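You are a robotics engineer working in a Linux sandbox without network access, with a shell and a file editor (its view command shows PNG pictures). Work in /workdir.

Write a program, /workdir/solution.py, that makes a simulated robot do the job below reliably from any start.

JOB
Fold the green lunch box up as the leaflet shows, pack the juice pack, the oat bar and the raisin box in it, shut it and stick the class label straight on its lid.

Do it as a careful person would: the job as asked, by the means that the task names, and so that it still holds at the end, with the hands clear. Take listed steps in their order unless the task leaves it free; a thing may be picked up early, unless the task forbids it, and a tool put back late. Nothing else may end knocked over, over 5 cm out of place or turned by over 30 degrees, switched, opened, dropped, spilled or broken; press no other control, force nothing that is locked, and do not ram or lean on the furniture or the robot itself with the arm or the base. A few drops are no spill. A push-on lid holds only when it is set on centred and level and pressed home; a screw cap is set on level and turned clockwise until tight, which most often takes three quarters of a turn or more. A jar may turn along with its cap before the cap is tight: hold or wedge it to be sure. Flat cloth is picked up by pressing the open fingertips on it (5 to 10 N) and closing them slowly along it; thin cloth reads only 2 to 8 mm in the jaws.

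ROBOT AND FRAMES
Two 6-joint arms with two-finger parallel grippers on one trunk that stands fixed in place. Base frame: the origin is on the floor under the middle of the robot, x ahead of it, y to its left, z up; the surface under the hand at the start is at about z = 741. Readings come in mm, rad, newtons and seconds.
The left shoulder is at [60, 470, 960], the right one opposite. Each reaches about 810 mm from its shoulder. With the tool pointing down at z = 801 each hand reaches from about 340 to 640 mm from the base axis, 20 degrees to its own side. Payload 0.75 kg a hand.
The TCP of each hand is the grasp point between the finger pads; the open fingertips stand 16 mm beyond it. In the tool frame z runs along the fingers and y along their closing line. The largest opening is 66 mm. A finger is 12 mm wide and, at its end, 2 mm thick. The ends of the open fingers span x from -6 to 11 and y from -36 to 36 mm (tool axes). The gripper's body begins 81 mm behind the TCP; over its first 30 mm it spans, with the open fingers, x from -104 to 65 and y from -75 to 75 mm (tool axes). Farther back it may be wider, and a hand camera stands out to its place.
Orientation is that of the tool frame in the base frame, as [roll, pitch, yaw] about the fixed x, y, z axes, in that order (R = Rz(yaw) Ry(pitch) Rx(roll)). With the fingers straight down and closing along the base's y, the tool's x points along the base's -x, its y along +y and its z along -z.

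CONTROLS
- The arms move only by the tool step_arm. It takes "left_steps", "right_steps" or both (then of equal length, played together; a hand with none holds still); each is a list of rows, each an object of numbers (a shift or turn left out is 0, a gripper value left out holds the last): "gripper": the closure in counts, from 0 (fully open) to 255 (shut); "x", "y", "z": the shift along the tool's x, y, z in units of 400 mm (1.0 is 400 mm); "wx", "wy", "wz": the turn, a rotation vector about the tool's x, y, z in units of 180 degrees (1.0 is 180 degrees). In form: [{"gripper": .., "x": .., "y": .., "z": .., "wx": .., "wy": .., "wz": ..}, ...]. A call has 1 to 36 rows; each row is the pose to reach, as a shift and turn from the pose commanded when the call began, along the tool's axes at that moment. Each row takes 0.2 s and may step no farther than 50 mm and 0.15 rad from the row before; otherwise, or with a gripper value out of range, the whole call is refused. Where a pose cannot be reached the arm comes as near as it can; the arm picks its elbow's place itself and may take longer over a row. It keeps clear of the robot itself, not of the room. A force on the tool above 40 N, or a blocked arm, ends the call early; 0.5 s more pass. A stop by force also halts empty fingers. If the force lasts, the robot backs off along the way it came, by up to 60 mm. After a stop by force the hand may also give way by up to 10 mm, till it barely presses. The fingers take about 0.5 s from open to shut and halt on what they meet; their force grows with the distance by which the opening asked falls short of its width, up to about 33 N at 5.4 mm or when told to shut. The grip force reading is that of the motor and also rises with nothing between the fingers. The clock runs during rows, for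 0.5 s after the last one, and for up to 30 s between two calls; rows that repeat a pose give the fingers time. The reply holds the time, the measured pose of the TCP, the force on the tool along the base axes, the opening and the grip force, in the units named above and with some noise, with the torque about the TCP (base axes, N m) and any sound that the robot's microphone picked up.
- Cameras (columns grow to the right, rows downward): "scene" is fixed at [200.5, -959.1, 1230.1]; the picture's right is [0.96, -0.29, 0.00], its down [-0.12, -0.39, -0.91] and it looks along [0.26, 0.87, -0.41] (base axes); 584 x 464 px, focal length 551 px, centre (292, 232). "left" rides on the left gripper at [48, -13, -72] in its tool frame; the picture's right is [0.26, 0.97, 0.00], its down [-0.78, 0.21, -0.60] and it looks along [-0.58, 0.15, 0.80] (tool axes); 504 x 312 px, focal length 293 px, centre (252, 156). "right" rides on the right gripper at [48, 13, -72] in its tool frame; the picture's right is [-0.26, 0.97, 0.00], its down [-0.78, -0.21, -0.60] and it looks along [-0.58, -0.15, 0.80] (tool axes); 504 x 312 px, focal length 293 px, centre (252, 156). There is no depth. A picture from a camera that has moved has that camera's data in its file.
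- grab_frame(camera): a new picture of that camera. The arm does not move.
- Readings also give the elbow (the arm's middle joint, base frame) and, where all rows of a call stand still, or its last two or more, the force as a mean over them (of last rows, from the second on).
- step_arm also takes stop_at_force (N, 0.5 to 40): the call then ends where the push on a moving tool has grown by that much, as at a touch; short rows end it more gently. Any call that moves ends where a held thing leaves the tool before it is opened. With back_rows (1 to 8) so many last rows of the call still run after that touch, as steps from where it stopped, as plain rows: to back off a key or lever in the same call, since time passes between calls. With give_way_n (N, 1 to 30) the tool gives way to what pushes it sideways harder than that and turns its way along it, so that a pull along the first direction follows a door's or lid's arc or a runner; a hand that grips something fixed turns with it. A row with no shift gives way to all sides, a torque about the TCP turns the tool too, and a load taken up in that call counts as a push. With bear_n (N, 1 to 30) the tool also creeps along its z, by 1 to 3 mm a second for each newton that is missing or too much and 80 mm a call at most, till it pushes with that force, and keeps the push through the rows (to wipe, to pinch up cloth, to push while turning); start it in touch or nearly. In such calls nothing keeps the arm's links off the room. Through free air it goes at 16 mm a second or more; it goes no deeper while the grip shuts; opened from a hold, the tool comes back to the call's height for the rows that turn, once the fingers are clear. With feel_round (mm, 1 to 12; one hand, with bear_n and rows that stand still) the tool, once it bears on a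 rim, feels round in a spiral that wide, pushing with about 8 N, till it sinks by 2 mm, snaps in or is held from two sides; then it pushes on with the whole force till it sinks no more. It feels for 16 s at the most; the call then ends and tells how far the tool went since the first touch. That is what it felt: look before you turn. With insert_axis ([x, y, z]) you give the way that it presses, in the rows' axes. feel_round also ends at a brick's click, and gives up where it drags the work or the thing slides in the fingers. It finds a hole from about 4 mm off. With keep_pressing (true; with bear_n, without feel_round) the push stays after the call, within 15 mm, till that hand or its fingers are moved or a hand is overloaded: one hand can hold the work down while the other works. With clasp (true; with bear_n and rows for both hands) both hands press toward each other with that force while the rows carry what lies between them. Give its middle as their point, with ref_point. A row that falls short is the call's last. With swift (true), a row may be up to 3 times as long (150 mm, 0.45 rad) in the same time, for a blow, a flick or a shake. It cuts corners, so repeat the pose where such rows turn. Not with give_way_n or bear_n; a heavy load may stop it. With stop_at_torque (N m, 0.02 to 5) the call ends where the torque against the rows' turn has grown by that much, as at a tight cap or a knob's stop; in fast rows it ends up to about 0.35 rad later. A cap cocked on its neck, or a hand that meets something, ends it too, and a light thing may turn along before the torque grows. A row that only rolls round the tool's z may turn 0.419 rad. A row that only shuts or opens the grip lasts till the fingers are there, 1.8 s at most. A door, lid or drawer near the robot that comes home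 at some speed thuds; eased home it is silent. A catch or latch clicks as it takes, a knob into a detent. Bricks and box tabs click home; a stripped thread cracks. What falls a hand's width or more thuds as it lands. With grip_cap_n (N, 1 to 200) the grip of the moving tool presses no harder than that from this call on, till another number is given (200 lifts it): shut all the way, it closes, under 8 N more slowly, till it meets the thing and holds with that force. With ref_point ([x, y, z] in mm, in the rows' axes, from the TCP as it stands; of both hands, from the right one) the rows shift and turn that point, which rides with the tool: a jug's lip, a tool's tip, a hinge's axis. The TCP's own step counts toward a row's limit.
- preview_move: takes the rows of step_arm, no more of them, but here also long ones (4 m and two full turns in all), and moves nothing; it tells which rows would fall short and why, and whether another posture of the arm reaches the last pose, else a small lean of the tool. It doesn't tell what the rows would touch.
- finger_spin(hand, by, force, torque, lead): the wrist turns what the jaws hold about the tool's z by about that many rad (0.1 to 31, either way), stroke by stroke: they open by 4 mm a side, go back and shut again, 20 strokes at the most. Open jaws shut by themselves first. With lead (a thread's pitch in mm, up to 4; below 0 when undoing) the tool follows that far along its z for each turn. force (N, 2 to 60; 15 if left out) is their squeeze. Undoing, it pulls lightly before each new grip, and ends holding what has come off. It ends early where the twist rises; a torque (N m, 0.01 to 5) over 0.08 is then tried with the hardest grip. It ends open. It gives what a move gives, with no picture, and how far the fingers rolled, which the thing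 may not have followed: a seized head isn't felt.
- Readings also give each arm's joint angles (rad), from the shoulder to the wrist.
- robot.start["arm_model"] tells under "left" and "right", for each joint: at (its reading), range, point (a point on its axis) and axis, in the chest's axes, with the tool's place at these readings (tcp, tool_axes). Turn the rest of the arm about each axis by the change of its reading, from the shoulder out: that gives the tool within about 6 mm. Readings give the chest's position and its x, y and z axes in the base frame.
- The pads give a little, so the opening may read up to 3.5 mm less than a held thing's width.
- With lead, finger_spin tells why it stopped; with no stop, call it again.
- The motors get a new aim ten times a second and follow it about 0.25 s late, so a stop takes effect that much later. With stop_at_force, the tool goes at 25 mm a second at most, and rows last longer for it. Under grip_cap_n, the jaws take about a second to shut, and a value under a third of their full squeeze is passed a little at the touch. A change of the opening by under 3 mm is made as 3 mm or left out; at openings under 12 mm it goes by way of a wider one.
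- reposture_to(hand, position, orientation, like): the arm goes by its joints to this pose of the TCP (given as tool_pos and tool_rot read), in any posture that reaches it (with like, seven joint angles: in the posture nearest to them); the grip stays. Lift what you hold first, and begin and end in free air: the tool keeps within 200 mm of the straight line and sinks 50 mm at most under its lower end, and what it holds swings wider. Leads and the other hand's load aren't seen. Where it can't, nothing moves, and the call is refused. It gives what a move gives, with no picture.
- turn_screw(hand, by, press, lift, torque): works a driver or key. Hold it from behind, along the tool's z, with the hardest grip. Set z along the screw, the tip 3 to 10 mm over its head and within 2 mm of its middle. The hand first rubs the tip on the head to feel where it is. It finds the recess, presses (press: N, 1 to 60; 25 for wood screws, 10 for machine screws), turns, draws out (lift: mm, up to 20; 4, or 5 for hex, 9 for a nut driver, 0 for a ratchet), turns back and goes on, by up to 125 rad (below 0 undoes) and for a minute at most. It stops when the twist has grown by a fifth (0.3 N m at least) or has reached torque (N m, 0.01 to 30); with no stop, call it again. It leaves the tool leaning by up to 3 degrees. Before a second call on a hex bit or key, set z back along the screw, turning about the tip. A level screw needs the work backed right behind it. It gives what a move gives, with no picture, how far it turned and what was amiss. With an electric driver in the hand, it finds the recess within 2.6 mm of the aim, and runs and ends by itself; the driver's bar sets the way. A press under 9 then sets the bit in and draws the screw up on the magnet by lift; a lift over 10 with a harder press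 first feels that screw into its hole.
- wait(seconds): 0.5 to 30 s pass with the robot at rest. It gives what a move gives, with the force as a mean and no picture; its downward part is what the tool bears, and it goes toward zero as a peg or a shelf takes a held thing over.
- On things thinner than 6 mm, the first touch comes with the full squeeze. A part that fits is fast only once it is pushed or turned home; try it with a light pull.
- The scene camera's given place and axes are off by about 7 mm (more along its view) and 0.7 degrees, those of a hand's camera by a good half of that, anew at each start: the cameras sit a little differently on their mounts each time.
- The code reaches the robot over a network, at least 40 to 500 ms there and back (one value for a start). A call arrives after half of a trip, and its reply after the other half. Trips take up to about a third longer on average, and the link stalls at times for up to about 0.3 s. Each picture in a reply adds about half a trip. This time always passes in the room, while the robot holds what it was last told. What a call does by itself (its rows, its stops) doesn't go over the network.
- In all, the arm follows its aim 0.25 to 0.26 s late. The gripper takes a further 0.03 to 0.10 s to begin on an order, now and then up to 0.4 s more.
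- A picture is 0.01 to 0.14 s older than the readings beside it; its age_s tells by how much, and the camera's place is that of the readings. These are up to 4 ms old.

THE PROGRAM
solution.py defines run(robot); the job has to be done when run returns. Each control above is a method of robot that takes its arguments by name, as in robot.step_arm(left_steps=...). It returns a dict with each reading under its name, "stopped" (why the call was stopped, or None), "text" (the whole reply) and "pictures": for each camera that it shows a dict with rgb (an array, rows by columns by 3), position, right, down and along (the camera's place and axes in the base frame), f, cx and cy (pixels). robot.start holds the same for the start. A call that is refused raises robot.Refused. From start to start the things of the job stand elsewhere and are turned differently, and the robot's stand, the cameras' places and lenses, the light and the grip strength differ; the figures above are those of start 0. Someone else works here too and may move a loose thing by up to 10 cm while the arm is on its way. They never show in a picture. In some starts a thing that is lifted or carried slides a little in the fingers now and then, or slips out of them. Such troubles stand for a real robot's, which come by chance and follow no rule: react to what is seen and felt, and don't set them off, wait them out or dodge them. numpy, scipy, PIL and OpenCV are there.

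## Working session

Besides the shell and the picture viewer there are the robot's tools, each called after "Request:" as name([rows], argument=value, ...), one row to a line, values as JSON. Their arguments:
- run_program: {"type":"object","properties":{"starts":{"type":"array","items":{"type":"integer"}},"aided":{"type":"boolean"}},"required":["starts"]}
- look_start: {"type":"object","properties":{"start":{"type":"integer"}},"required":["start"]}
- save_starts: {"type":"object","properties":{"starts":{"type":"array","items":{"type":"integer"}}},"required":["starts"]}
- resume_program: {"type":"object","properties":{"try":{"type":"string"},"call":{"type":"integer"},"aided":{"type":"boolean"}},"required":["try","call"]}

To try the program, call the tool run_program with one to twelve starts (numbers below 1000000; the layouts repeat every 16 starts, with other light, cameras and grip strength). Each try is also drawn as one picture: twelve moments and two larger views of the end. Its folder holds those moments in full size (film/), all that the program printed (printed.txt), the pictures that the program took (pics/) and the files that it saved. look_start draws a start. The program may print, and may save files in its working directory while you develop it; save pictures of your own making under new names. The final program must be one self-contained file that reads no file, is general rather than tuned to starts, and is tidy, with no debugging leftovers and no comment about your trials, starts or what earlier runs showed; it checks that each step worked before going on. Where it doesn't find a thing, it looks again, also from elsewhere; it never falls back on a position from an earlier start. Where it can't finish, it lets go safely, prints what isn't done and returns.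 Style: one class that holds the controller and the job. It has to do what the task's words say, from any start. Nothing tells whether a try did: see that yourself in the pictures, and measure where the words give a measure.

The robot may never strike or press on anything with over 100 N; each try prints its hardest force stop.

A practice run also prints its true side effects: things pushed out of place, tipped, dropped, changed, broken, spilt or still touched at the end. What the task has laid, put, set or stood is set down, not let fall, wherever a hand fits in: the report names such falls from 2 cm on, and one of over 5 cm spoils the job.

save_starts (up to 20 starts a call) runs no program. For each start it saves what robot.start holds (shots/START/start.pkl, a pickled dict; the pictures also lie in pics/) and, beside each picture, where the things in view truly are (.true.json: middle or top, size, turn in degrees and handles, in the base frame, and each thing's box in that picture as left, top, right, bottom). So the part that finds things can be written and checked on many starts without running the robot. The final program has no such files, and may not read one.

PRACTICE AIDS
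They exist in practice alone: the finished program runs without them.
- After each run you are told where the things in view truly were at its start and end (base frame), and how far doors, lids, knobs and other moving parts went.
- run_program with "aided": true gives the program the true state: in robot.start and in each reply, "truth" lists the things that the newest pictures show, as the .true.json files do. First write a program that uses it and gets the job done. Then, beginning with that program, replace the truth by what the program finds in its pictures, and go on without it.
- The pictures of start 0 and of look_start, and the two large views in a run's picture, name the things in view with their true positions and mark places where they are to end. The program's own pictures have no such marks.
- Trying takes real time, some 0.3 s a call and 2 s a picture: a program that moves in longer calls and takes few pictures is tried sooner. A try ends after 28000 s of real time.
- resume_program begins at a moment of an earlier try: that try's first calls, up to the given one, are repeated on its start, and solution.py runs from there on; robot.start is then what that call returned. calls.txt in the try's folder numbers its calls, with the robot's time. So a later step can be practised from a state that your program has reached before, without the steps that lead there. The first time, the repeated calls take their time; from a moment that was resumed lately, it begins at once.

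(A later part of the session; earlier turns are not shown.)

```bash
cd /workdir; cat dev/src/50_survey*; cat /tmp/f1.py; cat dev/core.py
```

```text
    # ---- Finding the things ----

    def wake(self):
        """Raises both hands; this also tells exactly what pose they are commanded to."""
        for hand in HANDS:
            self.reposture(hand, self.read_joints(hand) - vec(0, 0.15, 0, 0, 0, 0))

    def calibrate(self, hand):
        """Looks at the blank from many postures, which shows the arm's joint offsets."""
        home, seen = bearing(SHOULDER[hand] - self.state[:3]), 0
        for spot, side, rise, distance, roll in (((0, 50), 0, 65, 330, 0), ((-120, 0), 70, 45, 200, -1.2), ((-90, 140), 160, 65, 180, -2.6),
                                                 ((110, 110), 0, 80, 170, -2.6), ((130, -50), -90, 45, 180, 0), ((-110, -80), -70, 45, 170, 1.4),
                                                 ((120, 60), 90, 70, 170, 2.6), ((-120, 70), 0, 50, 170, 1.2)):
            toward = vec(cos(home + side) * cos(rise), sin(home + side) * cos(rise), sin(rise))
            with contextlib.suppress(Setback):
                view = self.look(apply(self.footing(), vec(*spot, 0)), toward, distance, hand=hand, roll=roll)
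                seen += self.observe([view], scales=(8, 5, 2.5, 1, 1)) or not seen and self.find_box([view, self.snap('scene')])
        if seen < 4:
            raise Setback('the blank cannot be made out')

    def coverage(self, view, sums, points, poses):
        """For each pose of the points, the votes within their outline; sums holds the votes added up along each row."""
        pixels = np.float32(self.project(view, points @ poses[:, :3, :3].transpose(0, 2, 1) + poses[:, None, :3, 3]) + (0.5, 1))
        top, bottom = np.clip([pixels[..., 1].min(1), pixels[..., 1].max(1)], 0, len(sums) - 1)
        rows = np.linspace(top, bottom, 129)[1::2]
        (x0, y0), (x1, y1) = (pixels[:, ends].T[:, :, None] for ends in np.triu_indices(len(points), 1))
        share = (rows - y0) / np.where(y0 == y1, 1e-6, y1 - y0)
        columns, crossed = np.clip(x0 + share * (x1 - x0), 0, sums.shape[1] - 1), np.abs(share - 0.5) <= 0.5
        right = columns.max(0, where=crossed, initial=0)
        left = np.minimum(columns.min(0, where=crossed, initial=np.inf), right)
        return (self.sample(sums, np.dstack([right, rows])) - self.sample(sums, np.dstack([left, rows]))).mean(0) * (bottom - top)

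    def locate(self, clues, guess, spans):
        """The level pose near a guess (x, y, yaw, z) that covers most votes, and their sum. A clue is (view, votes, points)."""
        clues = [(view, np.cumsum(np.pad(np.float32(votes), 1), axis=1), points) for view, votes, points in clues]
        best = np.array([guess], float)
        for count, narrowing in [(1200, 1)] + [(200, 0.25 * 0.7 ** i) for i in range(12)]:
            trials = best[self.random.integers(len(best), size=count)] + narrowing * self.random.uniform(-1, 1, (count, 4)) * spans
            poses = standing(trials, trials[:, 3])
            scores = sum(self.coverage(*clue, poses) for clue in clues)
            best = trials[np.argsort(-scores)[:20]]
        return poses[scores.argmax()], scores.max()

    def blobs(self, view, mask, height):
        """The patches of a mask that lie near the robot if they are at this height: place, area and pixels, the largest first."""
        _, marks, sizes, middles = cv2.connectedComponentsWithStats(np.uint8(mask))
        found = []
        for i in 1 + np.flatnonzero(sizes[1:, 4] > 8):
            place, right, below = self.on_level(view, middles[i] + [(0, 0), (1, 0), (0, 1)], height)
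            if min(norm(place - shoulder) for shoulder in SHOULDER.values()) < 900:
                found.append(SimpleNamespace(place=place, area=sizes[i, 4] * norm(np.cross(right - place, below - place)), mask=marks == i))
        return sorted(found, key=lambda blob: -blob.area)

    def in_sight(self, view, height, without=()):
        """The pixels in which nothing known hides this level."""
        rows, columns = view.card.shape
        pixels = np.dstack(np.meshgrid(np.arange(1.5, columns, 4), np.arange(1.5, rows, 4)))
        points = self.on_level(view, pixels, height).reshape(-1, 3)
        covered = self.screened(view, points, without=without) | self.hidden(self.eye(view)[0][:3, 3], points, self.box_bodies(), 3)
        return cv2.resize(np.uint8(covered.reshape(pixels.shape[:2])), (columns, rows), interpolation=cv2.INTER_NEAREST) == 0

    @staticmethod
    def standing_out(image, size):
        """Votes for what is brighter than its surroundings."""
        level = np.log(image + 10)
        return np.clip((level - cv2.GaussianBlur(level, (0, 0), size)) / 0.15, -1, 1)

    def find_leaflet(self, view):
        """Seeks a large bright board with green pictures on it."""
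        paper, seen = self.wiped(view.rgb.mean(2), 31), self.in_sight(view, self.state[TABLE], self.things)
        pictures = view.card * seen * (paper > np.percentile(paper, 70))
        if (pictures > 0.2).sum() < 100:
            return False
        level = np.median(paper[pictures > 0.2])
        votes = self.standing_out(paper, 6) + 3 * pictures + np.clip(4 * (paper / level - 0.8), -1, 0) - 0.05
        clues = [(view, np.where(seen, votes, -0.2), LEAFLET)]
        pose, _ = max((self.locate(clues, (*(self.state[:2] + polar(350, a)), a, self.state[TABLE]), (130, 130, 45, 0))
                       for a in range(-120, 121, 30)), key=lambda fit: fit[1])
        self.things['leaflet'] = SimpleNamespace(body=solid(np.vstack([LEAFLET - 8 * X, LEAFLET * (1.2, 1, 0)]) * (1, 1.05, 1), 14), pose=pose)
        return True

    @staticmethod
    def wiped(image, size):
        """The image with dark print up to this size wiped off it."""
        return cv2.morphologyEx(image, cv2.MORPH_CLOSE, cv2.getStructuringElement(cv2.MORPH_ELLIPSE, [int(size / 2) * 2 + 1] * 2))

    @staticmethod
    def nearest_hand(place):
        return min(HANDS, key=lambda hand: norm(place - SHOULDER[hand]))

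    def find(self, view, name, near, reach):
        """Notes where the view shows a thing, if it does. Less of it need show where it is known to be."""
        likeness, pose = self.glimpse(view, name, near, reach)
        known = name in self.things and norm((self.things[name].pose - pose)[:2, 3]) < 8
        if likeness < (0.4 if known else 0.62):
            return False
        if name in FOOD:
            self.things[name] = SimpleNamespace(body=block(FOOD[name]), pose=shift(-FOOD[name][2] / 2 * Z) @ pose)
        else:
            self.things[name] = SimpleNamespace(body=solid(np.vstack([FEEDER, LABEL])), pose=pose)
        return True

    def seek(self, name):
        """Looks for a thing with a hand camera: where it was, where a picture hints at it, and then farther and farther round."""
        places = [self.under(self.things.pop(name).pose)] if name in self.things else []
        places.append(self.under(self.glimpse(self.snap('scene'), name, self.middle, 550)[1]))
        round_about = [self.middle + (*polar(radius, a), 0) for radius, step in ((220, 60), (400, 24)) for a in range(0, 360, step)]
        places += sorted((place for place in round_about if self.gap(self.room_bodies(FOOD), place[None] + 70 * Z) > 20),
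                         key=lambda place: norm(place - places[0]))
        tried = []
        while places and len(tried) < 30:
            place = places.pop(0)
            tried.append(place)
            with contextlib.suppress(Setback):
                view = self.look(place + 40 * Z, Z, 290, hand=self.nearest_hand(place))
                if self.find(view, name, place, 70):
                    return
                likeness, pose = self.glimpse(view, name, place, 300)
                if likeness > 0.4 and norm(tried - self.under(pose), axis=1).min() > 50:
                    places.insert(0, self.under(pose))
        raise Setback(f'the {name} is not to be seen')

    def survey(self):
        """Finds all things, and takes the table to be the area that they span."""
        self.wake()
        view = self.snap('scene')
        self.find_box([view])
        self.find_leaflet(view)
        for hand in HANDS:
            self.park(hand)
        view = self.snap('scene')
        self.find_box([view])
        self.find_leaflet(view)
        self.middle = self.state[:3].copy()
        self.seek('feeder')
        for name in FOOD:
            self.find(view, name, self.middle, 550)
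        self.workers = [hand for hand in HANDS if norm(self.middle - SHOULDER[hand]) < 830]
        for hand in self.workers:
            self.calibrate(hand)
        self.find_leaflet(view)
        self.middle = self.state[:3].copy()
        for name in [*FOOD, 'feeder']:
            self.seek(name)
        self.widen_table(np.vstack([apply(pose, body.corners) for body, pose in self.room_bodies()[1:] + self.box_bodies()[:1]]))

    @staticmethod
    def painted(name, xs, ys, flank):
        """A thing's print on a grid, with the side that shows beside it as far as flank."""
        ground, top, *details = [(*patch, ORIGIN) for patch in PRINTS[name]]
        sides = [(*top[:3], 0.7 * vec(*top[3]), share * flank) for share in (1, 0.5)]
        image = np.zeros((len(ys), len(xs), 3)) + ground[3]
        for half, low, high, colour, (x, y, _) in sides + [top] + details:
            inside = np.minimum.outer(np.minimum(ys - y - low, high - ys + y), half - np.abs(xs - x))
            image += np.clip(inside / max(xs[1] - xs[0], 3) + 0.5, 0, 1)[..., None] * (colour - image)
        return np.float32(image)

    def match_print(self, view, name, top, reach, step):
        """The best likeness of a thing's print within reach of a pose of its top, without turning it, and the pose there."""
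        half, low, high, _ = PRINTS[name][0]
        xs, ys, margin = np.arange(-half, half, step), np.arange(low, high, step), int(reach / step)
        eye = apply(inv(top), self.eye(view)[0][:3, 3])
        cells = corners((0, 20), (0, 20), (0,))
        warp = cv2.getPerspectiveTransform(np.float32(self.project(view, apply(top, cells * step + (-half, low, 0)))),
                                           np.float32(cells[:, :2] + margin))
        images = (cv2.warpPerspective(view.rgb, warp, (len(xs) + 2 * margin, len(ys) + 2 * margin)),
                  self.painted(name, xs, ys, FOOD.get(name, ORIGIN)[2] * eye / eye[2]))
        images = [cv2.transform(image, np.eye(3) - (1 if name in FOOD else 0.85) / 3) for image in images]
        strength = cv2.matchTemplate(*images, cv2.TM_CCOEFF) / cv2.matchTemplate(images[1], images[1], cv2.TM_CCOEFF)
        likeness = cv2.matchTemplate(*images, cv2.TM_CCOEFF_NORMED) * np.abs(strength) / np.hypot(strength, 0.1)
        _, best, _, place = cv2.minMaxLoc(likeness)
        return best, top @ shift(step * vec(place[0] - margin, place[1] - margin, 0))

    def glimpse(self, view, name, near, reach):
        """The likeness and the pose of the top of what looks most like a thing, standing on the level of near and within reach of it."""
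        top = shift(near + HEIGHTS[name] * Z)
        for span, step, yaws in ((reach, 3, np.arange(0, 360, 12)), (12, 1, np.arange(-8, 9, 2)), (2, 0.5, np.arange(-1, 1.1, 0.5))):
            likeness, top = max((self.match_print(view, name, top @ turn(Z, yaw), span, step) for yaw in yaws), key=lambda fit: fit[0])
        return likeness, top

    def under(self, pose):
        """The place on the table under a pose."""
        return np.r_[pose[:2, 3], self.state[TABLE]]

    def find_box(self, views):
        """Tries the box at every turn on the largest green patch of the first view."""
        for blob in self.blobs(views[0], views[0].vote > 0, self.state[TABLE])[:1]:
            self.loosen(slide=60, bend=0)
            guesses = []
            for yaw in range(0, 360, 40):
                self.state = self.search(views, self.placed((*blob.place[:2], yaw)), 200, np.arange(-15, 16, 10))
                guesses.append(self.fit(views, self.state, (8, 5, 2.5), self.panels)[0])
            self.state = self.placed(max(guesses, key=lambda guess: self.likeness(views, guess))[PLACE])
        return self.observe(views)

import sys; sys.path.insert(0,'/workdir/dev')
from finds import *
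TR={'feeder':'class label'}
for tag,f,load in finds(sys.argv[1:]):
    j,v=load(); name=f['name']; t=f['truth']; t0=time.time()
    l,P=j.glimpse(v,name,f['near'],f['reach'])
    D=inv(shift(vec(*t['centre']))@turn(Z,t['yaw']))@P if t else None
    print(tag,name[:3],'%.2f'%l,*([D[:2,3].round(),round(bearing(D[:,0]),1)] if t else []),end=' | ')
print(time.time()-t0, truth(0)['class label'])
import glob,pickle,json,sys,time
SRC=''.join(open(f).read() for f in sorted(glob.glob('/workdir/dev/src/*.py')))
open('/tmp/core_all.py','w').write(SRC)
exec(compile(SRC,'/tmp/core_all.py','exec'))
np.set_printoptions(precision=2,suppress=True,linewidth=200)
def fake(start): return LunchBoxJob(SimpleNamespace(start=start))
def overlay(j,v,state=None,k=2):
    state=j.state if state is None else state
    im=cv2.resize(np.uint8(np.clip(v.rgb,0,255))[...,::-1],None,fx=k,fy=k,interpolation=cv2.INTER_CUBIC)
    P,u,n,w,_=j.edges(v,state,j.panels)
    if len(u):
        o,c=j.match(v,u,n,1)
        for a,oo,cc in zip(u,o,c): cv2.circle(im,tuple(map(int,np.round((a+.5)*k-.5))),1,(0,255,255) if cc>.2 and abs(oo)<2 else (0,0,255),-1)
    return im
def sheet(ims,cols,out='/tmp/m.png'):
    h=max(i.shape[0] for i in ims);w=max(i.shape[1] for i in ims)
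    W=np.zeros((h*((len(ims)+cols-1)//cols),w*min(cols,len(ims)),3),np.uint8)
    for k,i in enumerate(ims): W[h*(k//cols):][:i.shape[0],w*(k%cols):][:,:i.shape[1]]=i
    cv2.imwrite(out,W)
def truth(i):
    T={}
    for f in glob.glob(f'/workdir/shots/{i}/pics/*.true.json'):
        for t in json.load(open(f))['things']: T[t['name']]=t
    return T
class Replay:
    def __init__(s,name):
        s.dir=min(glob.glob(f'/workdir/runs/{name}*'),key=len); s.log=pickle.load(open(s.dir+'/log.pkl','rb')); s.j=fake(next(iter(s.log['pics'].values()))['reply']); s.j.workers=list(HANDS)
    def view(s,n,cam):
        e=s.log['pics'][n,cam]; s.j.reply=e['reply']
        F=sorted(glob.glob(s.dir+'/pics/*.png'),key=lambda f:int(f.split('/')[-1].split('_')[0])); K=[int(l.split()[0]) for l in open(s.dir+'/calls.txt') if 'grab_frame' in l]; f=F[K.index(n)-len(K)]; assert cam in f.split('/')[-1]
        return s.j.prepare(cam,dict(e['pic'],rgb=cv2.imread(f)[...,::-1]))
    def load(s,k):
        o=s.o=s.log['obs'][k]; j=s.j; j.state=o['state'].copy(); j.covariance=o['cov'].copy(); j.casts={c:list(x)*5 for c,x in o['casts'].items()}
        j.things={n:SimpleNamespace(body=solid(c),pose=p) for n,(c,p) in pickle.loads(o['things']).items()}
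        return [s.view(*v) for v in o['views']]
    def at(s,mark):
        d=pickle.loads(s.log['ck'][mark]); s.j.__dict__.update(d); j=s.j
        for h in HANDS: j.reply=dict(j.reply,**{h+'_joint angles':np.insert(j.aim[h]*JOINT_SIGN[h],2,0)})
        return j
```

```bash
cd /workdir; cat dev/finds.py; cat > /tmp/v1.py <<'E'
import sys; sys.path.insert(0,'/workdir/dev')
from core import *
ims=[]
for run,ns in (('101_start11',[81,86]),('101_start13',[75,80])):
    R=Replay(run)
    for n in ns:
        v=R.view(n,'right'); ims.append(np.uint8(np.clip(v.rgb,0,255))[...,::-1])
sheet(ims,2)
E
python3 /tmp/v1.py
```

```text
# finds.py: iterate over logged finds
from core import *
def finds(pats,cams=('left','right')):
    for pat in pats:
        for d in sorted(glob.glob(f'/workdir/runs/{pat}*')):
            R=Replay(d.split('/')[-1])
            for k,f in enumerate(R.log.get('finds',[])):
                if f['view'][1] not in cams: continue
                def load(R=R,f=f):
                    j=R.j; j.state=f['state'].copy(); j.casts={c:list(x)*5 for c,x in f['casts'].items()}
                    j.things={n:SimpleNamespace(body=solid(c),pose=p) for n,(c,p) in pickle.loads(f['things']).items()}
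                    return j,R.view(*f['view'])
                yield d.split('/')[-1].replace('_start','.')+':%d'%k,f,load
def bgr(v,gain=1): return np.ascontiguousarray(np.uint8(np.clip(v.rgb*gain,0,255))[...,::-1])
def text(im,t): cv2.putText(im,t,(2,11),0,.4,(0,255,255),1); return im
```

View /tmp/m.png

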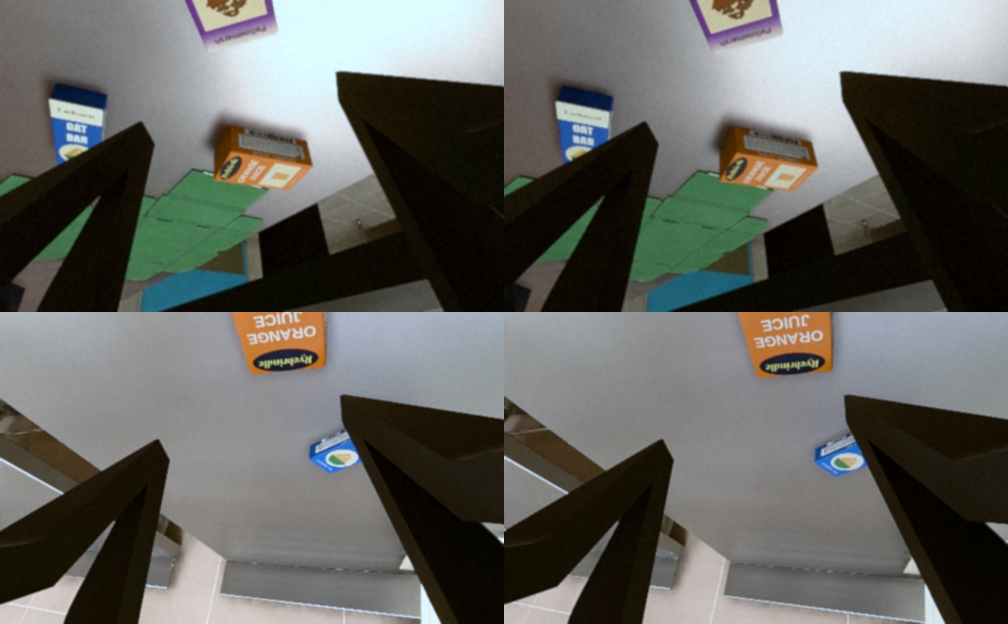

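```bash
cd /workdir; cat dev/src/80_shut* dev/src/90_label*; grep -v '^obs.* ok ' runs/101_start4/out.txt | cut -c1-170 | awk '/pack juice/{f=1} f'
```

```text
    # ---- Shutting ----

    def turning_wing(self, side, leans):
        """Like an ear, a wing is turned with the box pressed on the table. The more the hand leans, the later it meets the flap."""
        x, name = SIDES[side], f'{side} wing'

        def plan(peak, lean, flip):
            footing = self.footing()
            ways = self.there_and_back(
                lambda angle, lid, heel: footing @ turn(-x * Y, heel, vec(100 * x, 0, 130)) @ inv(footing) @ self.pose_of(name, {name: angle, 'lid': lid}),
                [(self.angle(name), self.angle('lid'), 0), (self.angle(name) + 15, 0, 3), (peak, 0, 4)], [(self.spring_back(peak), 0, 0)])
            return self.grip_legs(name, (np.interp(lean, (0, 35), (130, 137)) * x, np.interp(lean, (30, 90), (196, 182))), 90 - x * lean, flip, *ways, depth=20)

        variants = [dict(peak=np.interp(variant['lean'], (0, 30, 45, 60, 90), (105, 132, 141, 146, 150)), **variant)
                    for variant in choices(lean=leans, flip=(1, -1))]
        return self.bending(name, plan, variants, [name, 'flap', 'lid'], push=12, early=True)

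    def curling_flap(self):
        def plan(peak, lid, lean, flip):
            ways = self.there_and_back(lambda lid, angle: self.pose_of('flap', {'lid': lid, 'flap': angle}),
                                       [(self.angle('lid'), self.angle('flap')), (lid, peak)], [(0, self.spring_back(peak))])
            return self.grip_legs('flap', (0.7 * lean, 271.3), 90 - lean, flip, *ways, depth=24)

        return self.bending('flap', plan, choices(peak=(100,), lid=(-10,), lean=(0, 30, -30), flip=(1, -1)), push=6, early=True)

    def tucking(self):
        """One fingertip pushes the flap down; then the jaws straddle its crease and lead the lid down till the flap is inside.

        The flap is bent no more than it must be, as only its spring against the front wall keeps the lid shut.
        """
        def plan(**place):
            def at(lid, *waypoint):
                return self.across('flap', base=self.pose_of('lid', {'lid': lid}), **place)(*waypoint)

            def pushing(lid, angle, lean, opening):
                return at(lid, polar(34, angle) + polar(CARD / 2, angle - 90), lean, opening, INNER)

            def leading(lid, lean, opening):
                return at(lid, vec(-32, -CARD / 2), lean, opening, OUTER)

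            return dict(enter=[at(10, vec(height, 10), -20, 56, INNER) for height in (80, 35)],
                        push=[pushing(*key) for key in ((10, 60, -20, 56), (12, 88, -25, 56), (15, 108, -34, 50))],
                        lead=[leading(*key) for key in ((18, -36, 41), (26, -36, 41), (34, -36, 41), (44, -36, 41), (54, -36, 37), (61, -36, 37),
                                                        (68, -36, 37), (73, -55, 41), (77, -85, 41), (83, -95, 41), (90, -102, 41))],
                        leave=[at(90, vec(-32, -70), -90, 41, OUTER)])

        def act(legs, **_):
            self.move(legs['enter'], stride=15)
            self.insist(legs['push'], stride=5, dwell=1)
            self.bear_down(legs['lead'], 10, stride=5, dwell=1)
            self.insist(legs['lead'][-1:], push=14)
            self.wait(SETTING_TIME)
            self.insist(legs['leave'], stride=10)
            self.state = self.bent({'flap': 90})
            self.expect({'lid': 90}, 2)
            if self.angle('lid') > 83:
                self.done.add('lid')

        return Stroke('shut the lid', plan, act, choices(along=(0,), pitch=(0, 20, -20), flip=(1, -1)), self.carried_by('lid'))

    def lid_strokes(self):
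        """The strokes that can come next in shutting the box."""
        wings = [self.turning_wing(side, leans) for leans, enough in (((60, 48), 76), ((15, 30, 0), 40))
                 for side in SIDES if self.angle(f'{side} wing') < enough]
        return wings or [self.curling_flap() if self.angle('flap') < 38 else self.tucking()]

    # ---- Labelling ----

    @staticmethod
    def hold_on_label(skew, flip, bend=0.0):
        """Where the fingertips hold the label, in its own frame: by the end that overhangs the feeder, which they bend up."""
        return shift(vec(-15 * sin(skew), -28, 0)) @ turn(-X, bend) @ frame(ORIGIN, vec(sin(skew), cos(skew), 0), flip * Z)

    def peeling(self, hand, skew, flip):
        def plan(bend):
            def at(back, up, opening):
                way = vec(-back * sin(skew), -back * cos(skew), up)
                return self.at_tip(self.things['feeder'].pose @ shift(way) @ self.hold_on_label(skew, flip, bend), opening, -flip)

            under = 9 + 10 * sin(bend)
            wide = (under + 13) / cos(bend)
            return dict(enter=[at(30, 15, wide), at(26, -under, wide)], under=[at(0, -under, wide)], grip=[at(0, 0, 0)],
                        leave=[at(0, 8, 0), at(4, 30, 0), at(4, 30 + 70 * sin(bend), 0)])

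        def act(legs, **_):
            self.move(legs['enter'], stride=12)
            self.settle(legs['enter'][-1], 2)
            self.move(legs['under'] + legs['grip'], stride=6, dwell=3)
            self.load = [(solid(np.vstack([LABEL - 4 * Z, LABEL + 4 * Z])), shift(TIP) @ inv(self.hold_on_label(skew, flip)))]
            self.put_back = None
            self.insist(legs['leave'], stride=6)

        return Stroke('take the label', plan, act, choices(bend=(18, 28, 38, 50)), touching=['feeder'], hands=[hand], subject='feeder')

    def label_place(self, end):
        """Where the label goes, clear of the print on the lid."""
        return self.footing() @ shift(vec(13, 0, LID_TOP)) @ turn(Z, end)

    def sticking(self, hand, skew, flip):
        """The label's free end meets the lid first. Then the upper finger pins it while the lower one draws away from its glue."""
        def plan(end, bend):
            def at(back, up, opening, bend):
                pose, _ = self.at_tip(shift(vec(0, -back, up)) @ self.hold_on_label(skew, flip, bend), opening, -flip)
                lowest = self.cloud(self.finger_bodies(pose, opening))[:, 2].min()
                return self.label_place(end) @ shift(-min(lowest, 0) * Z) @ pose, opening

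            drop = 68 * sin(bend)
            return dict(enter=[at(-10, drop + height, 0, bend) for height in (50, 15)],
                        lay=[at(-10, drop, 0, bend), at(-7, 16, 0, 42), at(-6, 9, 0, 60), at(-7, 9, 0, 75)],
                        rise=[at(-7, 8, 12, 82), at(-5, 2, 24, 90)],
                        peel=[at(back, 0, 27 + back, 92) for back in (-3, 18)],
                        leave=[at(18, height, 45, 92) for height in (15, 70)])

        def act(legs, **_):
            self.move(legs['enter'], stride=12)
            self.insist(legs['lay'] + legs['rise'], stride=5, dwell=1)
            self.load = []
            self.done.add('label')
            self.insist(legs['peel'], stride=4, dwell=2, push=8)
            self.insist(legs['leave'], stride=10)

        return Stroke('stick the label on', plan, act, choices(bend=(28, 38), end=(0, 180)), hands=[hand])

    def smoothing(self):
        """Dabs the label down all over with both fingertips."""
        def plan(end, pitch):
            def at(y, height, opening):
                return self.at_tip(self.label_place(end) @ frame(vec(0, y, height), vec(0, sin(pitch), -cos(pitch)), X), opening)

            return dict(enter=[at(0, 70, 20)], dab=[at(y, height, opening) for y, opening in ((0, 20), (28, 40), (0, 40), (-28, 40)) for height in (20, 0, 20)],
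                        leave=[at(0, 70, 40)])

        def act(legs, **_):
            self.move(legs['enter'])
            for above, on in zip(legs['dab'][::3], legs['dab'][1::3]):
                self.move([above, on], stride=12)
                self.move([on], push=10, dwell=4)
                self.move([above], stride=12)
            self.move(legs['leave'])
            self.done.add('pressing')

        return Stroke('press the label down', plan, act, choices(pitch=(0, 25, 45), end=(0, 180)))

    def label(self):
        self.seek('feeder')
        ways = itertools.product(HANDS, (0, 25, -25, 45, -45, 60, -60), (1, -1))
        if not self.carry([(self.peeling(*way), self.sticking(*way)) for way in ways]):
            raise Setback('the label is out of reach')

    def label_skew(self):
        """Looks by how many degrees the label lies askew on the lid; None if it is not there."""
        view = self.look(apply(self.footing(), LID_TOP * Z), Z, 240)
        likeness, pose = self.glimpse(view, 'label', self.state[:3], 70)
        self.quality = likeness
        return wrap(bearing(pose[:, 0]) - self.state[YAW], 90) if likeness > 0.6 else None

DO 588 t1207 pack juice pack r 51 @459 -265 112 r449/84
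find10 595 juice pack 50 0.67 [ 2.4 -4.8 -6.1] 0
  items jui [52.  1. 21.] -10 t0;
DO 600 t1237 slide box r [90 90] 28 0 1 @453 -267 113 r442/86
DO 612 t1259 take raisin box r 0 -12 180 @394 -189 144 r436/103
DO 617 t1277 pack raisin box r -51 @394 -188 144 r437/103
  items jui [53.  2. 21.] -10 t0; rai [-51.  13.  15.] 6 t0;
DO 629 t1296 take oat bar r 0 0 180 @393 -190 142 r435/102
  ! 635 stopped in row 6 (right hand): the held thing left the tool
Setback in packing the oat bar: stopped in row 6 (right hand): the held thing left the tool; the commanded pose is now the measured one
DO 635 t1316 set oat bar aside r [ 457 -511] @393 -190 142 r435/102
find16 646 oat bar 70 0.24 FAIL
find17 648 oat bar 70 0.28 FAIL
find18 650 oat bar 70 0.23 FAIL
find19 652 oat bar 70 0.15 FAIL
find20 654 oat bar 70 0.26 FAIL
find21 656 oat bar 70 0.24 FAIL
find29 677 oat bar 70 0.24 FAIL
find31 681 oat bar 70 0.29 FAIL
DO 683 t1425 take oat bar r 0 0 180 @394 -191 142 r435/102
DO 688 t1440 pack oat bar r -2 @393 -186 142 r437/102
find34 695 oat bar 50 0.67 [-0.1 -4.9 -5.6] -1
  items jui [55.  2. 21.] -9 t0; rai [-56.  16.  15.] 3 t0; oat [-6.  6. 14.] -0 t0;
DO 697 t1455 fold left wing r 118 15 1 @391 -187 142 r435/101
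  = 710 t1481 w66.0 p0 box -2 -5 0 0 lw=70
DO 710 t1488 fold right wing r 118 15 -1 @389 -191 142 r431/102
  = 723 t1515 w65.5 p0 box -1 -5 1 0 rw=70
DO 723 t1530 slide box r [90 90] 28 0 -1 @386 -191 143 r429/102
obs93 738 sr FAIL 9/47 mv 0 0  | d[-5.9  1.5  2.6] 1.7 t0 lid=-0 lo=90 lt=83 li=96 rt=77 ri=102
DO 740 t1554 fold left wing r 142 48 1 @388 -251 -138 r394/-172
  = 753 t1579 w66.0 p0 box -7 -2 2 0 li=96 lw=84 rt=77
DO 753 t1587 fold right wing r 146 60 1 @388 -252 -137 r394/-171
  = 766 t1613 w66.0 p0 box 4 -1 8 0 rw=83
DO 766 t1621 fold flap r 100 -10 0 1 @393 -249 -143 r399/-177
  = 779 t1646 w66.0 p0 box -5 5 2 0 fl=53
DO 779 t1652 shut lid r 0 0 1 @397 -251 -145 r402/-178
  > 788 t1659 w56.6 p0 box -5 10 2 0 lid=4 fl=82
  > 790 t1661 w51.3 p0 box -5 10 2 0 lid=8 fl=102
  > 792 t1662 w41.4 p0 box -5 10 2 0 ba=91
  > 794 t1663 w41.6 p6 box -5 10 2 0 fl=109
  > 796 t1665 w41.4 p6 box -5 10 2 0 lid=12
  > 798 t1668 w42.3 p6 box -5 10 2 0 lid=16 fl=113
  > 800 t1670 w41.9 p6 box -5 10 2 0 lid=26
  > 802 t1671 w42.1 p10 box -5 10 2 0 lid=28 fl=116
  ! 803 stopped in row 4 (right hand): the held thing left the tool
  > 804 t1673 w37.0 p0 box -5 10 2 0 lid=38 fl=125 lw=87 rw=87
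  > 806 t1674 w36.3 p10 box -5 10 2 0 fl=129
  > 808 t1676 w36.3 p10 box -5 10 2 0 lid=42
  > 810 t1678 w36.8 p10 box -5 10 2 0 lid=50 fl=127
  > 812 t1680 w42.1 p10 box -5 10 2 0 lid=53 fl=111
  > 814 t1682 w42.3 p10 box -5 10 2 0 lid=60 fl=84
  ! 815 stopped in row 3 (right hand): the held thing left the tool
  > 816 t1684 w40.5 p0 box -5 10 2 0 lid=67 fl=73
  > 820 t1687 w40.2 p10 box -5 10 2 0 lid=76 lw=89
  > 825 t1700 w40.7 p0 box -5 10 2 0 lid=48
  = 828 t1700 w40.7 p0 box -1 18 2 0
DO 828 t1704 shut lid r 0 0 1 @397 -246 -146 r405/180
  > 848 t1720 w40.9 p0 box -2 15 3 0 lid=53
  > 850 t1722 w37.0 p0 box -2 15 3 0 lid=62
  > 852 t1724 w36.8 p0 box -2 15 3 0 lid=69
  > 854 t1726 w36.8 p0 box -2 15 3 0 lid=76
  > 860 t1732 w40.7 p4 box -2 15 3 0 lid=68
  > 862 t1733 w40.7 p4 box -2 15 3 0 lid=74
  > 864 t1735 w40.7 p4 box -2 15 3 0 lid=81
  > 866 t1736 w40.5 p14 box -2 15 3 0 lid=84 fl=62
  > 869 t1747 w40.7 p0 box -2 15 3 0 fr=91 lid=53 fl=61
  = 872 t1747 w40.7 p0 box -1 18 2 0
Not done: shutting the lid
Not done: sticking the label on
Not done: pressing the label down
== MARK end 873 t 1752.3 cpu 149
```

```bash
cd /workdir; cat dev/src/30_sight*; awk '/^DO 697/{f=1} f' runs/101_start4/out.txt | grep '^obs' | cut -c1-150
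```

```text
    # ---- Seeing: one Kalman estimate of the box, the joint offsets and the cameras' mounts ----

    def snap(self, camera):
        return self.prepare(camera, self.robot.grab_frame(camera=camera)['pictures'][camera])

    def prepare(self, camera, picture):
        """A picture with its colours balanced, and what is needed to draw the scene into it."""
        rgb = cv2.GaussianBlur(np.float32(picture['rgb']), (0, 0), 0.7)
        grey = rgb[(rgb.min(2) > 50) & (rgb.max(2) < 245) & (rgb[..., 1] < 1.12 * rgb[..., 0]) & (rgb.min(2) > 0.6 * rgb.max(2))]
        if len(grey) > 10000:
            self.casts[camera].append(np.median(grey / grey[:, 1:2], axis=0))
        rgb /= np.median(self.casts[camera] or [np.ones(3)], axis=0)
        red, green, blue = np.moveaxis(rgb, 2, 0)
        excess = np.minimum(green - red, 3 * (green - blue))
        card = np.clip((excess / (green + 8) - 0.06) / 0.28, 0, 1)
        mount = frame(np.array(picture['position'], float), np.array(picture['along']), np.array(picture['down']))
        joints = {hand: self.read_joints(hand) for hand in HANDS}
        if camera in HANDS:
            mount = inv(self.forward(camera, joints[camera])) @ mount
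        return SimpleNamespace(
            camera=camera, rgb=rgb, excess=excess, card=card, mount=mount, joints=joints, jitter=np.zeros(6),
            vote=(2 * card - 1) * np.clip((rgb.max(2) - 30) / 25, 0, 1), focal=picture['f'],
            centre=vec(picture['cx'], picture['cy']) - 0.5, widths={hand: self.reply[hand + '_gripper_width'] for hand in HANDS})

    def eye(self, view, state=None):
        """The camera's true pose and focal length."""
        errors = (self.state if state is None else state)[BLOCK[view.camera]:][:13]
        mount = errors[6:12] + view.jitter
        pose = view.mount @ shift(mount[3:]) @ turn(mount[:3])
        if view.camera in HANDS:
            pose = self.forward(view.camera, view.joints[view.camera] + np.radians(errors[:6])) @ pose
        return pose, view.focal * (1 + errors[12] / 100)

    def project(self, view, points, state=None):
        pose, focal = self.eye(view, state)
        local = (points - pose[:3, 3]) @ pose[:3, :3]
        return view.centre + focal * local[..., :2] / np.maximum(local[..., 2:], 1.0)

    def on_level(self, view, pixels, height):
        """The points at this height that the pixels show."""
        pose, focal = self.eye(view)
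        rays = np.insert((pixels - view.centre) / focal, 2, 1, axis=-1) @ pose[:3, :3].T
        return pose[:3, 3] + rays * (height - pose[2, 3]) / np.minimum(rays[..., 2:], -1e-3)

    @staticmethod
    def sample(image, pixels):
        pixels = np.float32(pixels)
        return cv2.remap(image, pixels[..., 0], pixels[..., 1], cv2.INTER_LINEAR)

    @staticmethod
    def in_picture(view, pixels, border=4):
        return ((pixels > border) & (pixels < np.array(view.card.shape[::-1]) - 1 - border)).all(-1)

    def screened(self, view, points, state=None, without=()):
        """Which points the robot or the other things may hide in this view."""
        state = self.state if state is None else state
        eye = self.eye(view, state)[0][:3, 3]
        result = self.hidden(eye, points, self.room_bodies(without), 4)
        for hand in HANDS:
            q = view.joints[hand] + np.radians(state[BLOCK[hand]:][:6])
            bodies = self.arm_bodies(hand, q, view.widths[hand])
            if hand == view.camera:
                result |= self.hidden(eye, points, bodies[6:], 2.5)
            else:
                result |= self.hidden(eye, points, bodies + [(self.pedestal, shift(SHOULDER[hand]))], 8)
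        return result

    def edges(self, view, state, names):
        """Points on those rims of the panels' green faces that stand out, with their pixels and normals in the picture."""
        eye = self.eye(view, state)[0][:3, 3]
        poses = self.panel_poses(state)
        parts = []
        for name in names:
            panel, pose = self.panels[name], poses[name]
            inside = apply(inv(pose), eye)[2] > CARD / 2
            used = panel.cut | (not inside and abs(state[panel.index]) > 45) & (panel.outward @ panel.out < -0.99)
            outward = panel.outward[used] @ pose[:3, :3].T
            moved_by = np.zeros((used.sum(), STATES))
            moved_by[:, list(range(CREASES.start)) + panel.chain] = 1
            near, far = (apply(pose, panel.rim[used] + face * CARD * Z) for face in (inside, not inside))
            parts.append((near, far, outward, np.cross(outward, pose[:3, 2]), moved_by))
        points, far, outward, along, moved_by = (np.vstack(part) for part in zip(*parts))
        pixels, behind, inner, ahead = self.project(view, np.array([points, far, points - 25 * outward, points + along]), state)
        normals = unit(ahead - pixels)[:, ::-1] * (1, -1)
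        depth = ((pixels - inner) * normals).sum(1)
        normals *= np.sign(depth)[:, None]
        distinct = self.sample(self.silhouette(view, state), (pixels + 3.5 * normals)[None])[0] == 0
        distinct |= ((behind - pixels) * normals).sum(1) > 1.2
        kept = np.flatnonzero(distinct & self.in_picture(view, pixels) & (np.abs(depth) > 3) & (norm(points - eye, axis=1) > 45))
        both = np.vstack([points[kept], points[kept] - outward[kept] * 75 / np.abs(depth[kept, None])])
        covered = self.hidden(eye, both + 0.5 * unit(eye - both), self.box_bodies(state)).reshape(2, -1).any(0)
        kept = kept[~covered & ~self.screened(view, points[kept], state)]
        weights = np.minimum(1, norm(ahead - pixels, axis=1))
        return points[kept], pixels[kept], normals[kept], weights[kept], moved_by[kept]

    def silhouette(self, view, state):
        mask = np.zeros(view.card.shape, np.uint8)
        for body, pose in self.box_bodies(state):
            pixels = np.clip(self.project(view, apply(pose, body.corners), state), -4000, 4000)
            cv2.fillConvexPoly(mask, cv2.convexHull(np.int32(np.round(4 * pixels))), 1, shift=2)
        return mask

    def match(self, view, pixels, normals, scale):
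        """How far along each normal the green ends, and how clearly."""
        steps = np.arange(-8, 9)
        lines = pixels[:, None] + scale * steps[:, None] * normals[:, None]
        card = self.sample(view.card, lines)
        drop = (card[:, :-3] + card[:, 1:-2] - card[:, 2:-1] - card[:, 3:]) / 2 * self.in_picture(view, lines[:, 3:], 0)
        places = steps[1:-2] + 0.5
        if scale > 1:
            drop *= self.sample(view.vote, lines)[:, 3:] < -0.5
        best = (drop / (1 + (places / 5) ** 2)).argmax(1)
        offsets = places[best]
        if scale == 1:
            fall = np.maximum(-np.diff(self.sample(view.excess, lines)), 1e-3) ** 2
            fall *= np.abs(steps[1:] - 0.5 - offsets[:, None]) <= 2
            offsets = (fall * (steps[1:] - 0.5)).sum(1) / fall.sum(1)
        return scale * offsets, drop[np.arange(len(best)), best]

    def twists(self, view, state):
        """For each entry of the estimate and of the view's jitter, the motion (turn, shift) that it stands for."""
        twists = np.zeros((STATES + 6, 6))

        def about(axis, point):
            return np.radians(np.r_[axis, np.cross(point, axis)])

        twists[:3, 3:] = np.eye(3)
        twists[YAW] = about(Z, state[:3])
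        for name, pose in self.panel_poses(state).items():
            panel, way = (self.panels['back'], -1) if name == 'floor' else (self.panels[name], 1)
            twists[self.panels[name].index] = about(way * pose[:3, :3] @ panel.axis, apply(pose, panel.pivot))
        first, pose = BLOCK[view.camera], self.eye(view, state)[0]
        if view.camera in HANDS:
            links = self.links(view.camera, view.joints[view.camera] + np.radians(state[first:first + 6]))
            twists[first:first + 6] = [about(link[:3, axis], link[:3, 3]) for link, axis in zip(links, JOINT_AXES)]
        twists[first + 6:first + 9] = [about(axis, pose[:3, 3]) for axis in pose[:3, :3].T]
        twists[first + 9:first + 12, 3:] = pose[:3, :3].T
        twists[STATES:] = twists[first + 6:first + 12]
        return twists

    def residuals(self, view, state, names, scale):
        """The misfit of the box's edges in pixels, their weights, and how the estimate moves them."""
        points, pixels, normals, weights, moved_by = self.edges(view, state, names)
        if not len(points):
            return np.zeros(0), np.zeros(0), np.zeros((0, STATES + 6))
        offsets, clearness = self.match(view, pixels, normals, scale)
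        weights = weights * (clearness > (0.5 if scale > 1 else 0.2))
        if scale > 1:
            weights *= self.sample(self.silhouette(view, state), (pixels + (8 + scale) * normals)[None])[0] == 0
        pose, focal = self.eye(view, state)
        slant = ((pixels - view.centre) * normals).sum(1)
        pull = np.c_[focal * normals, -slant] @ pose[:3, :3].T / ((points - pose[:3, 3]) @ pose[:3, 2])[:, None]
        moved_by[:, CREASES.stop:] = -1
        slopes = np.c_[np.cross(points, pull), pull] @ self.twists(view, state).T * np.c_[moved_by, -np.ones((len(points), 6))]
        slopes[:, BLOCK[view.camera] + 12] = slant / 100
        return offsets, weights, slopes

    def fit(self, views, state, scales, names):
        """Refines a guess against the views, from coarse to fine, held by what was known before."""
        size = STATES + 6 * len(views)
        known = np.diag(np.r_[np.zeros(STATES), np.tile([0.08] * 3 + [0.4] * 3, len(views)) ** -2.0])
        known[:STATES, :STATES] = inv(self.covariance)
        before, guess = (np.r_[values, np.zeros(size - STATES)] for values in (self.state, state))
        for scale in scales:
            parts = []
            for i, view in enumerate(views):
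                own = STATES + 6 * i + np.arange(6)
                view.jitter = guess[own]
                offsets, weights, slopes = self.residuals(view, guess[:STATES], names, scale)
                wide = np.zeros((len(offsets), size))
                wide[:, np.r_[:STATES, own]] = slopes
                parts.append((offsets, weights, wide))
            offsets, weights, slopes = (np.concatenate(part) for part in zip(*parts))
            step = np.zeros(size)
            for tolerance in (4, 2, 1, 1):
                trust = weights / (1 + ((offsets - slopes @ step) / (tolerance * scale)) ** 2) ** 2 / (1.5 * scale) ** 2
                information = known + slopes.T * trust @ slopes
                step = np.linalg.solve(information, slopes.T @ (trust * offsets) + known @ (before - guess))
            guess = guess + step
        return guess[:STATES], inv(information)[:STATES, :STATES]

    def agreement(self, view, state, names, tolerance=2.5):
        """The length of rim that should show, and how much of it does."""
        _, pixels, normals, weights, _ = self.edges(view, state, names)
        if not len(pixels):
            return np.zeros(2)
        offsets, clearness = self.match(view, pixels, normals, 1)
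        weights = weights * (self.sample(view.rgb, (pixels - 3 * normals)[None])[0].max(1) > 35)
        return vec(weights.sum(), weights @ (np.clip(clearness / 0.25, 0, 1) * np.exp(-0.5 * (offsets / tolerance) ** 2)))

    def likeness(self, views, state):
        """How well a guess explains the views, by area and by edges."""
        return sum((view.vote * self.silhouette(view, state)).sum() + self.agreement(view, state, self.panels) @ (-25, 60)
                   for view in views)

    def search(self, views, state, reach, yaws):
        """The place on the table, within reach of the guess, where the box covers most green."""
        state = state.copy()
        points = apply(inv(self.footing(state)), self.cloud(self.box_bodies(state)))
        points = points[self.random.choice(len(points), 300, replace=False)]
        for span, turns in ((reach, yaws), (reach / 8, np.arange(-8, 9, 2))):
            places = state[:3] + corners(*[np.linspace(-span, span, 25)] * 2, (0,))
            turns = state[YAW] + turns
            scores = np.array([sum(self.sample(view.vote, self.project(view, places[:, None] + apply(turn(Z, yaw), points))).sum(1)
                                   for view in views) for yaw in turns])
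            i, j = np.unravel_index(scores.argmax(), scores.shape)
            state[:3], state[YAW] = places[j], turns[i]
        return state

    def direction(self, *names):
        """The change of the estimate in which these creases move together."""
        return np.eye(STATES)[[self.panels[name].index for name in names]].sum(0)

    def loosen(self, slide=6.0, bend=2.0):
        """Allows for what a touch may have done to the box."""
        doubt = np.zeros(STATES)
        doubt[[BOX_X, BOX_Y, YAW]] = slide, slide, slide / 2
        doubt[TIPPED:CREASES.stop] = np.where(np.abs(self.state[TIPPED:CREASES.stop]) > 4, bend, bend / 2)
        self.covariance += np.diag(doubt ** 2)

    def observe(self, views, doubts=(), scales=(5, 2.5, 1, 1)):
        """Updates the estimate from the views. A doubt is (names of creases, lowest, highest angle) to scan over."""
        moving = {self.panels[name].index for names, _, _ in doubts for name in names}
        steady = [name for name, panel in self.panels.items() if not moving & set(panel.chain)]
        for names, _, _ in doubts:
            self.covariance += 20 ** 2 * np.outer(self.direction(*names), self.direction(*names))
        for lost in (False, True):
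            state = self.state
            if lost:
                self.loosen(slide=40)
                state = self.search(views, state, 130, np.arange(-40, 41, 8))
            if doubts:
                state = self.fit(views, state, scales[:-1], steady)[0]
            for names, low, high in list(doubts) * min(len(doubts), 2):
                change = self.direction(*names)
                guesses = [state + change * (angle - state[self.panels[names[0]].index]) for angle in spread(low, high, 3 / len(names))]
                state = max(guesses, key=lambda guess: self.likeness(views, guess) - 3 * abs((guess - self.state) @ change))
            state, covariance = self.fit(views, state, scales, self.panels)
            expected, found = sum(self.agreement(view, state, self.panels) for view in views)
            self.quality = (expected, found)
            if found > max(0.6 * expected, 15):
                self.state, self.covariance = state, covariance
                return True
        return False

obs88 709 sr ok 52/65 mv 3 -0 lt:67 | d[-2.2 -5.1  2.6] 0.5 t0 lo=90 lt=83 li=96 ro=90 rt=78
obs89 713 sr ok 42/44 mv 3 0 lt:63 | d[ 0.1 -6.4  2.6] 0.1 t0 lt=83 li=96 rt=78 rw=-12
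obs90 722 sr ok 83/85 mv 2 1 lo:85 ro:87 | d[-0.5 -4.7  2.6] 1.4 t0 lo=90 lt=83 li=96 lw=70 ro=90 rt=78 ri=101
obs91 726 sr ok 15/16 mv 1 0  | d[-0.9 -5.   2.6] 1.3 t0 lt=83 li=96 ro=90 rt=78 ri=101
obs92 735 sr ok 27/32 mv 2 -1  | d[-5.9  1.5  2.6] 1.7 t0 lid=-0 lt=83 ro=90 rt=77 ri=102
obs93 738 sr FAIL 9/47 mv 0 0  | d[-5.9  1.5  2.6] 1.7 t0 lid=-0 lo=90 lt=83 li=96 rt=77 ri=102
obs94 740 sr ok 28/44 mv 2 1 rw:74 | d[-5.8 -0.4  2.6] 1.2 t0 ba=90 lid=-0 lt=83 li=96 rt=77 ri=102 rw=70
obs95 743 sr ok 29/41 mv 0 -0  | d[-5.9  0.1  2.6] 1.4 t0 fr=91 ba=90 lid=-0 lt=83 li=96 rt=77 ri=102 rw=70
obs96 752 sr ok 36/45 mv 5 -0 lw:80 | d[-7.3 -2.4  2.6] 2.4 t0 fr=91 ba=89 lid=-0 lo=90 lt=83 li=96 lw=84 rt=77 ri=102 rw=70
obs97 756 sr ok 68/77 mv 4 1 lid:5 lt:62 lw:83 rw:69 | d[-3.6 -0.5  3.1] 1.4 t0 ba=89 lid=-0 fl=-1 lt=83 li=96 ro=90 rt=77 ri=102
obs98 765 sr ok 66/92 mv 8 -6  | ba=89 lid=0 fl=-1 lt=83 lw=84 ro=90 rt=77 ri=102 rw=83
obs99 769 sr ok 80/90 mv 2 0 fr:97 lid:10 lo:86 lt:59 | d[-4.6  5.5  3.5] 1.4 t0 fr=91 ba=89 lid=0 fl=-1 lo=90 lt=83 li=96 ro=90 rt=77 ri=102 rw=83
obs100 778 sr ok 23/36 mv 9 -2 fl:104 | d[-5.5  5.2  3.6] 1.9 t0 fr=91 ba=89 lid=-1 fl=53 lo=90 lt=83 li=96 ro=90 rt=77 ri=102 rw=83
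obs101 782 sr ok 43/61 mv 5 -0 fr:91 | d[-4.7 10.   3.6] 2.1 t0 ba=89 lid=-1 fl=53 lo=90 lt=83 li=96 ro=90 rt=77 ri=102 rw=83
obs102 827 sr ok 39/53 mv 9 -0 ba:84 lid:60 | ba=91 lid=48 fl=72 lo=90 lt=83 lw=88 ro=90 rt=77 ri=102
obs103 832 sr ok 40/62 mv 3 -1  | ba=91 lid=48 fl=72 lo=90 lt=83 lw=88 ro=90 rt=77 ri=102
obs104 871 sr ok 37/53 mv 3 2 lid:64 | ba=91 lid=53 fl=61 lo=90 lt=83 ro=90 rt=77 ri=102
```

```bash
cd /workdir; for s in 5 4 13; do echo "## $s"; python3 - <<E
import re
o=[]
for l in open('runs/101_start$s/out.txt'):
    if l.startswith('DO'): o.append('\n'+' '.join(l.split()[3:6])[:16].ljust(16)) if 0 else o.append('['+''.join(w[:2] for w in l.split()[3:6])+']')
    m=re.match(r'obs\d+ \d+ (\w+) (\w+) (\d+)/(\d+).*?\| d\[ *(\S+) +(\S+) +(\S+) *\] (\S+)',l)
    if m and len(m[1])==2: o.append('%s:%.0f,%.0f'%(m[3],float(m[5]),float(m[6])))
print(' '.join(o))
E
done; grep -v '^obs.* ok ' runs/101_start5/out.txt | grep -v '^  >' | cut -c1-110 | grep -v '^  =' | awk '{printf "%s %s %s %s; ", $4,$5,$6,$7}'
```

```text
## 5
190:-1,1 [lirifr] 198:-1,1 188:-2,1 [lirifr] 199:-1,1 188:-2,1 [lirifr] 191:-1,0 163:-1,1 [fofrl] 194:-1,1 196:-1,1 [fofrl] 135:-2,1 189:-2,1 [lileba] 192:-3,0 147:-2,0 [slbol] 175:-1,-1 190:-2,-1 [fobal] 113:-3,-1 89:-3,-1 [folefr] 122:-3,-0 77:-1,-0 [forifr] 84:-1,2 105:-0,2 [forifr] 112:-1,-1 86:-1,-1 [slbol] 198:2,2 214:1,2 [foriba] 238:2,2 239:1,2 [foriou] 246:1,2 207:1,2 [slbol] 198:2,2 207:1,1 [foleba] 168:2,1 210:2,1 [foriou] 220:2,1 196:1,0 [slbol] 201:0,1 143:0,1 [foleou] 146:1,2 172:0,1 [foleou] 121:-0,1 148:-0,1 [lolewa] 104:1,0 149:1,1 [loriwa] 127:1,0 [tajupa] 85:0,0 [pajupa] 105:0,0 [tarabo] 77:0,0 [parabo] 95:0,1 [taoaba] 80:0,1 [paoaba] 93:0,1 125:0,1 [folewi] 139:2,2 117:2,2 [foriwi] 135:3,4 87:2,3 [slbol] 124:-4,-7 128:-3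,-6 [fofll] 108:-2,2 129:-0,4 [shlil] 106:-1,2 [talal] [stlaon] 86:-1,2 [prlado]
## 4
151:-4,-1 [lilefr] 161:-4,-1 152:-4,-1 [lilefr] 162:-4,-0 145:-4,-0 [lilefr] 161:-4,0 128:-4,1 [drbor] 141:-5,1 153:-5,1 [fofrl] 185:-5,2 177:-4,1 [slbor] 124:2,2 144:2,2 [fofrr] 145:3,3 139:2,5 [liriba] 128:0,7 143:0,5 [liriba] 129:0,6 137:1,6 [liriba] 132:-0,7 81:1,5 [slbor] 119:-3,1 136:-4,3 [fobar] 125:-6,-4 108:-4,-1 112:-4,0 [folefr] 97:-4,2 104:-4,3 [folefr] 101:-5,3 102:-5,2 [folefr] 139:-4,4 114:-4,2 [slbor] 82:-1,-6 76:-1,-7 [foleba] 93:-5,-7 70:-3,-7 [foleou] 79:-0,-7 53:-0,-6 [forifr] 58:6,-7 90:2,-6 [foriba] 108:2,-6 85:2,-6 [foriba] 100:2,-6 87:3,-7 [slbor] 103:4,-4 115:2,-5 [foleou] 118:2,-5 99:2,-4 [slbor] 108:2,-7 134:2,-6 [foriba] 107:3,-7 76:3,-7 [foriou] 76:2,-7 120:2,-7 [foriou] 82:5,-6 61:4,-6 [loriwa] 71:2,-6 67:3,-6 [slbor] 77:5,-7 80:3,-7 [lolewa] 76:2,-5 [tajupa] 31:2,-5 [pajupa] 55:2,-5 59:2,-5 [slbor] 35:1,-6 [tarabo] 30:-0,-5 [parabo] 46:-1,-6 [taoaba] [seoaba] 41:1,-6 [taoaba] 23:-3,-3 [paoaba] 33:-0,-5 53:-1,-5 [folewi] 52:-2,-5 42:0,-6 [foriwi] 83:-0,-5 15:-1,-5 [slbor] 27:-6,2 9:-6,2 28:-6,-0 29:-6,0 [folewi] 36:-7,-2 68:-4,-0 [foriwi] 80:-5,6 [foflr] 23:-6,5 43:-5,10 [shlir] [shlir]
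## 13
[fetar] [fetar] [fetar] [tajupa] 127:1,-0 174:1,-0 [drbol] 180:0,-0 182:0,-1 [lilefr] 166:0,0 186:0,-0 [lilefr] 175:-0,-1 186:-0,-1 [fofrr] 179:1,0 181:1,-1 [slbol] 160:1,0 173:-0,-1 [fofrl] 153:2,-3 164:1,-2 [liriba] 184:-0,-1 181:-0,-1 [liriba] 184:-1,-1 134:-0,-2 [slbol] 144:-1,0 174:-1,1 [fobal] 180:-1,-2 158:-1,-2 [folefr] 176:-1,1 158:-1,1 [folefr] 182:-2,2 106:-2,0 [forifr] 133:-0,0 195:0,-1 [foriba] 220:-0,-1 129:-0,-1 [slbol] 118:-4,-2 110:1,-2 [foriba] 159:1,-1 160:1,-1 [slbol] 174:2,-0 168:2,0 [foriou] 116:0,-0 122:1,-0 [slbol] 145:2,-1 70:0,-1 [foriou] 68:2,-1 90:2,-1 [slbol] 70:1,-1 100:1,-0 [slbor] 113:5,1 93:2,-0 [foleba] 127:1,1 121:0,0 [slbor] 71:2,-1 60:2,-1 [foleou] 70:1,-2 99:2,-2 [foleou] 103:2,-3 81:1,-2 [slbor] 79:-1,2 111:-2,2 [lolewa] 88:-0,2
lift right front ear; lift right front ear; lift right front ear; fold front l 65; fold front l 140; lift left back ear; slide box l [83; fold back l 145; fold left front ear; fold right front ear; fold right front ear; slide box l [82; fold right back ear; fold right outer l; slide box l [84; fold left back ear; fold right outer l; slide box l [82; fold left outer l; fold left outer l; lock left wall l; click, click  ; lock right wall l; click, click  ; take juice pack l; pack juice pack l; pack 50 0.74 [-0.9; 6. 21.] -7 t0;; take raisin box l; pack raisin box l; 7. 21.] -7 t0;; take oat bar l; pack oat bar l; 6. 21.] -5 t0;; fold left wing l; fold right wing l; slide box l [88; fold flap l 100; shut lid l 0; in row 3 (left; in row 4 (left; take label l 50; stick label on l; 4. 21.] -7 t0;; press label down l; 4. 21.] -7 t0;;    ; 3. 21.] -7 t0;; 643 t 1305.6 cpu; 
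```

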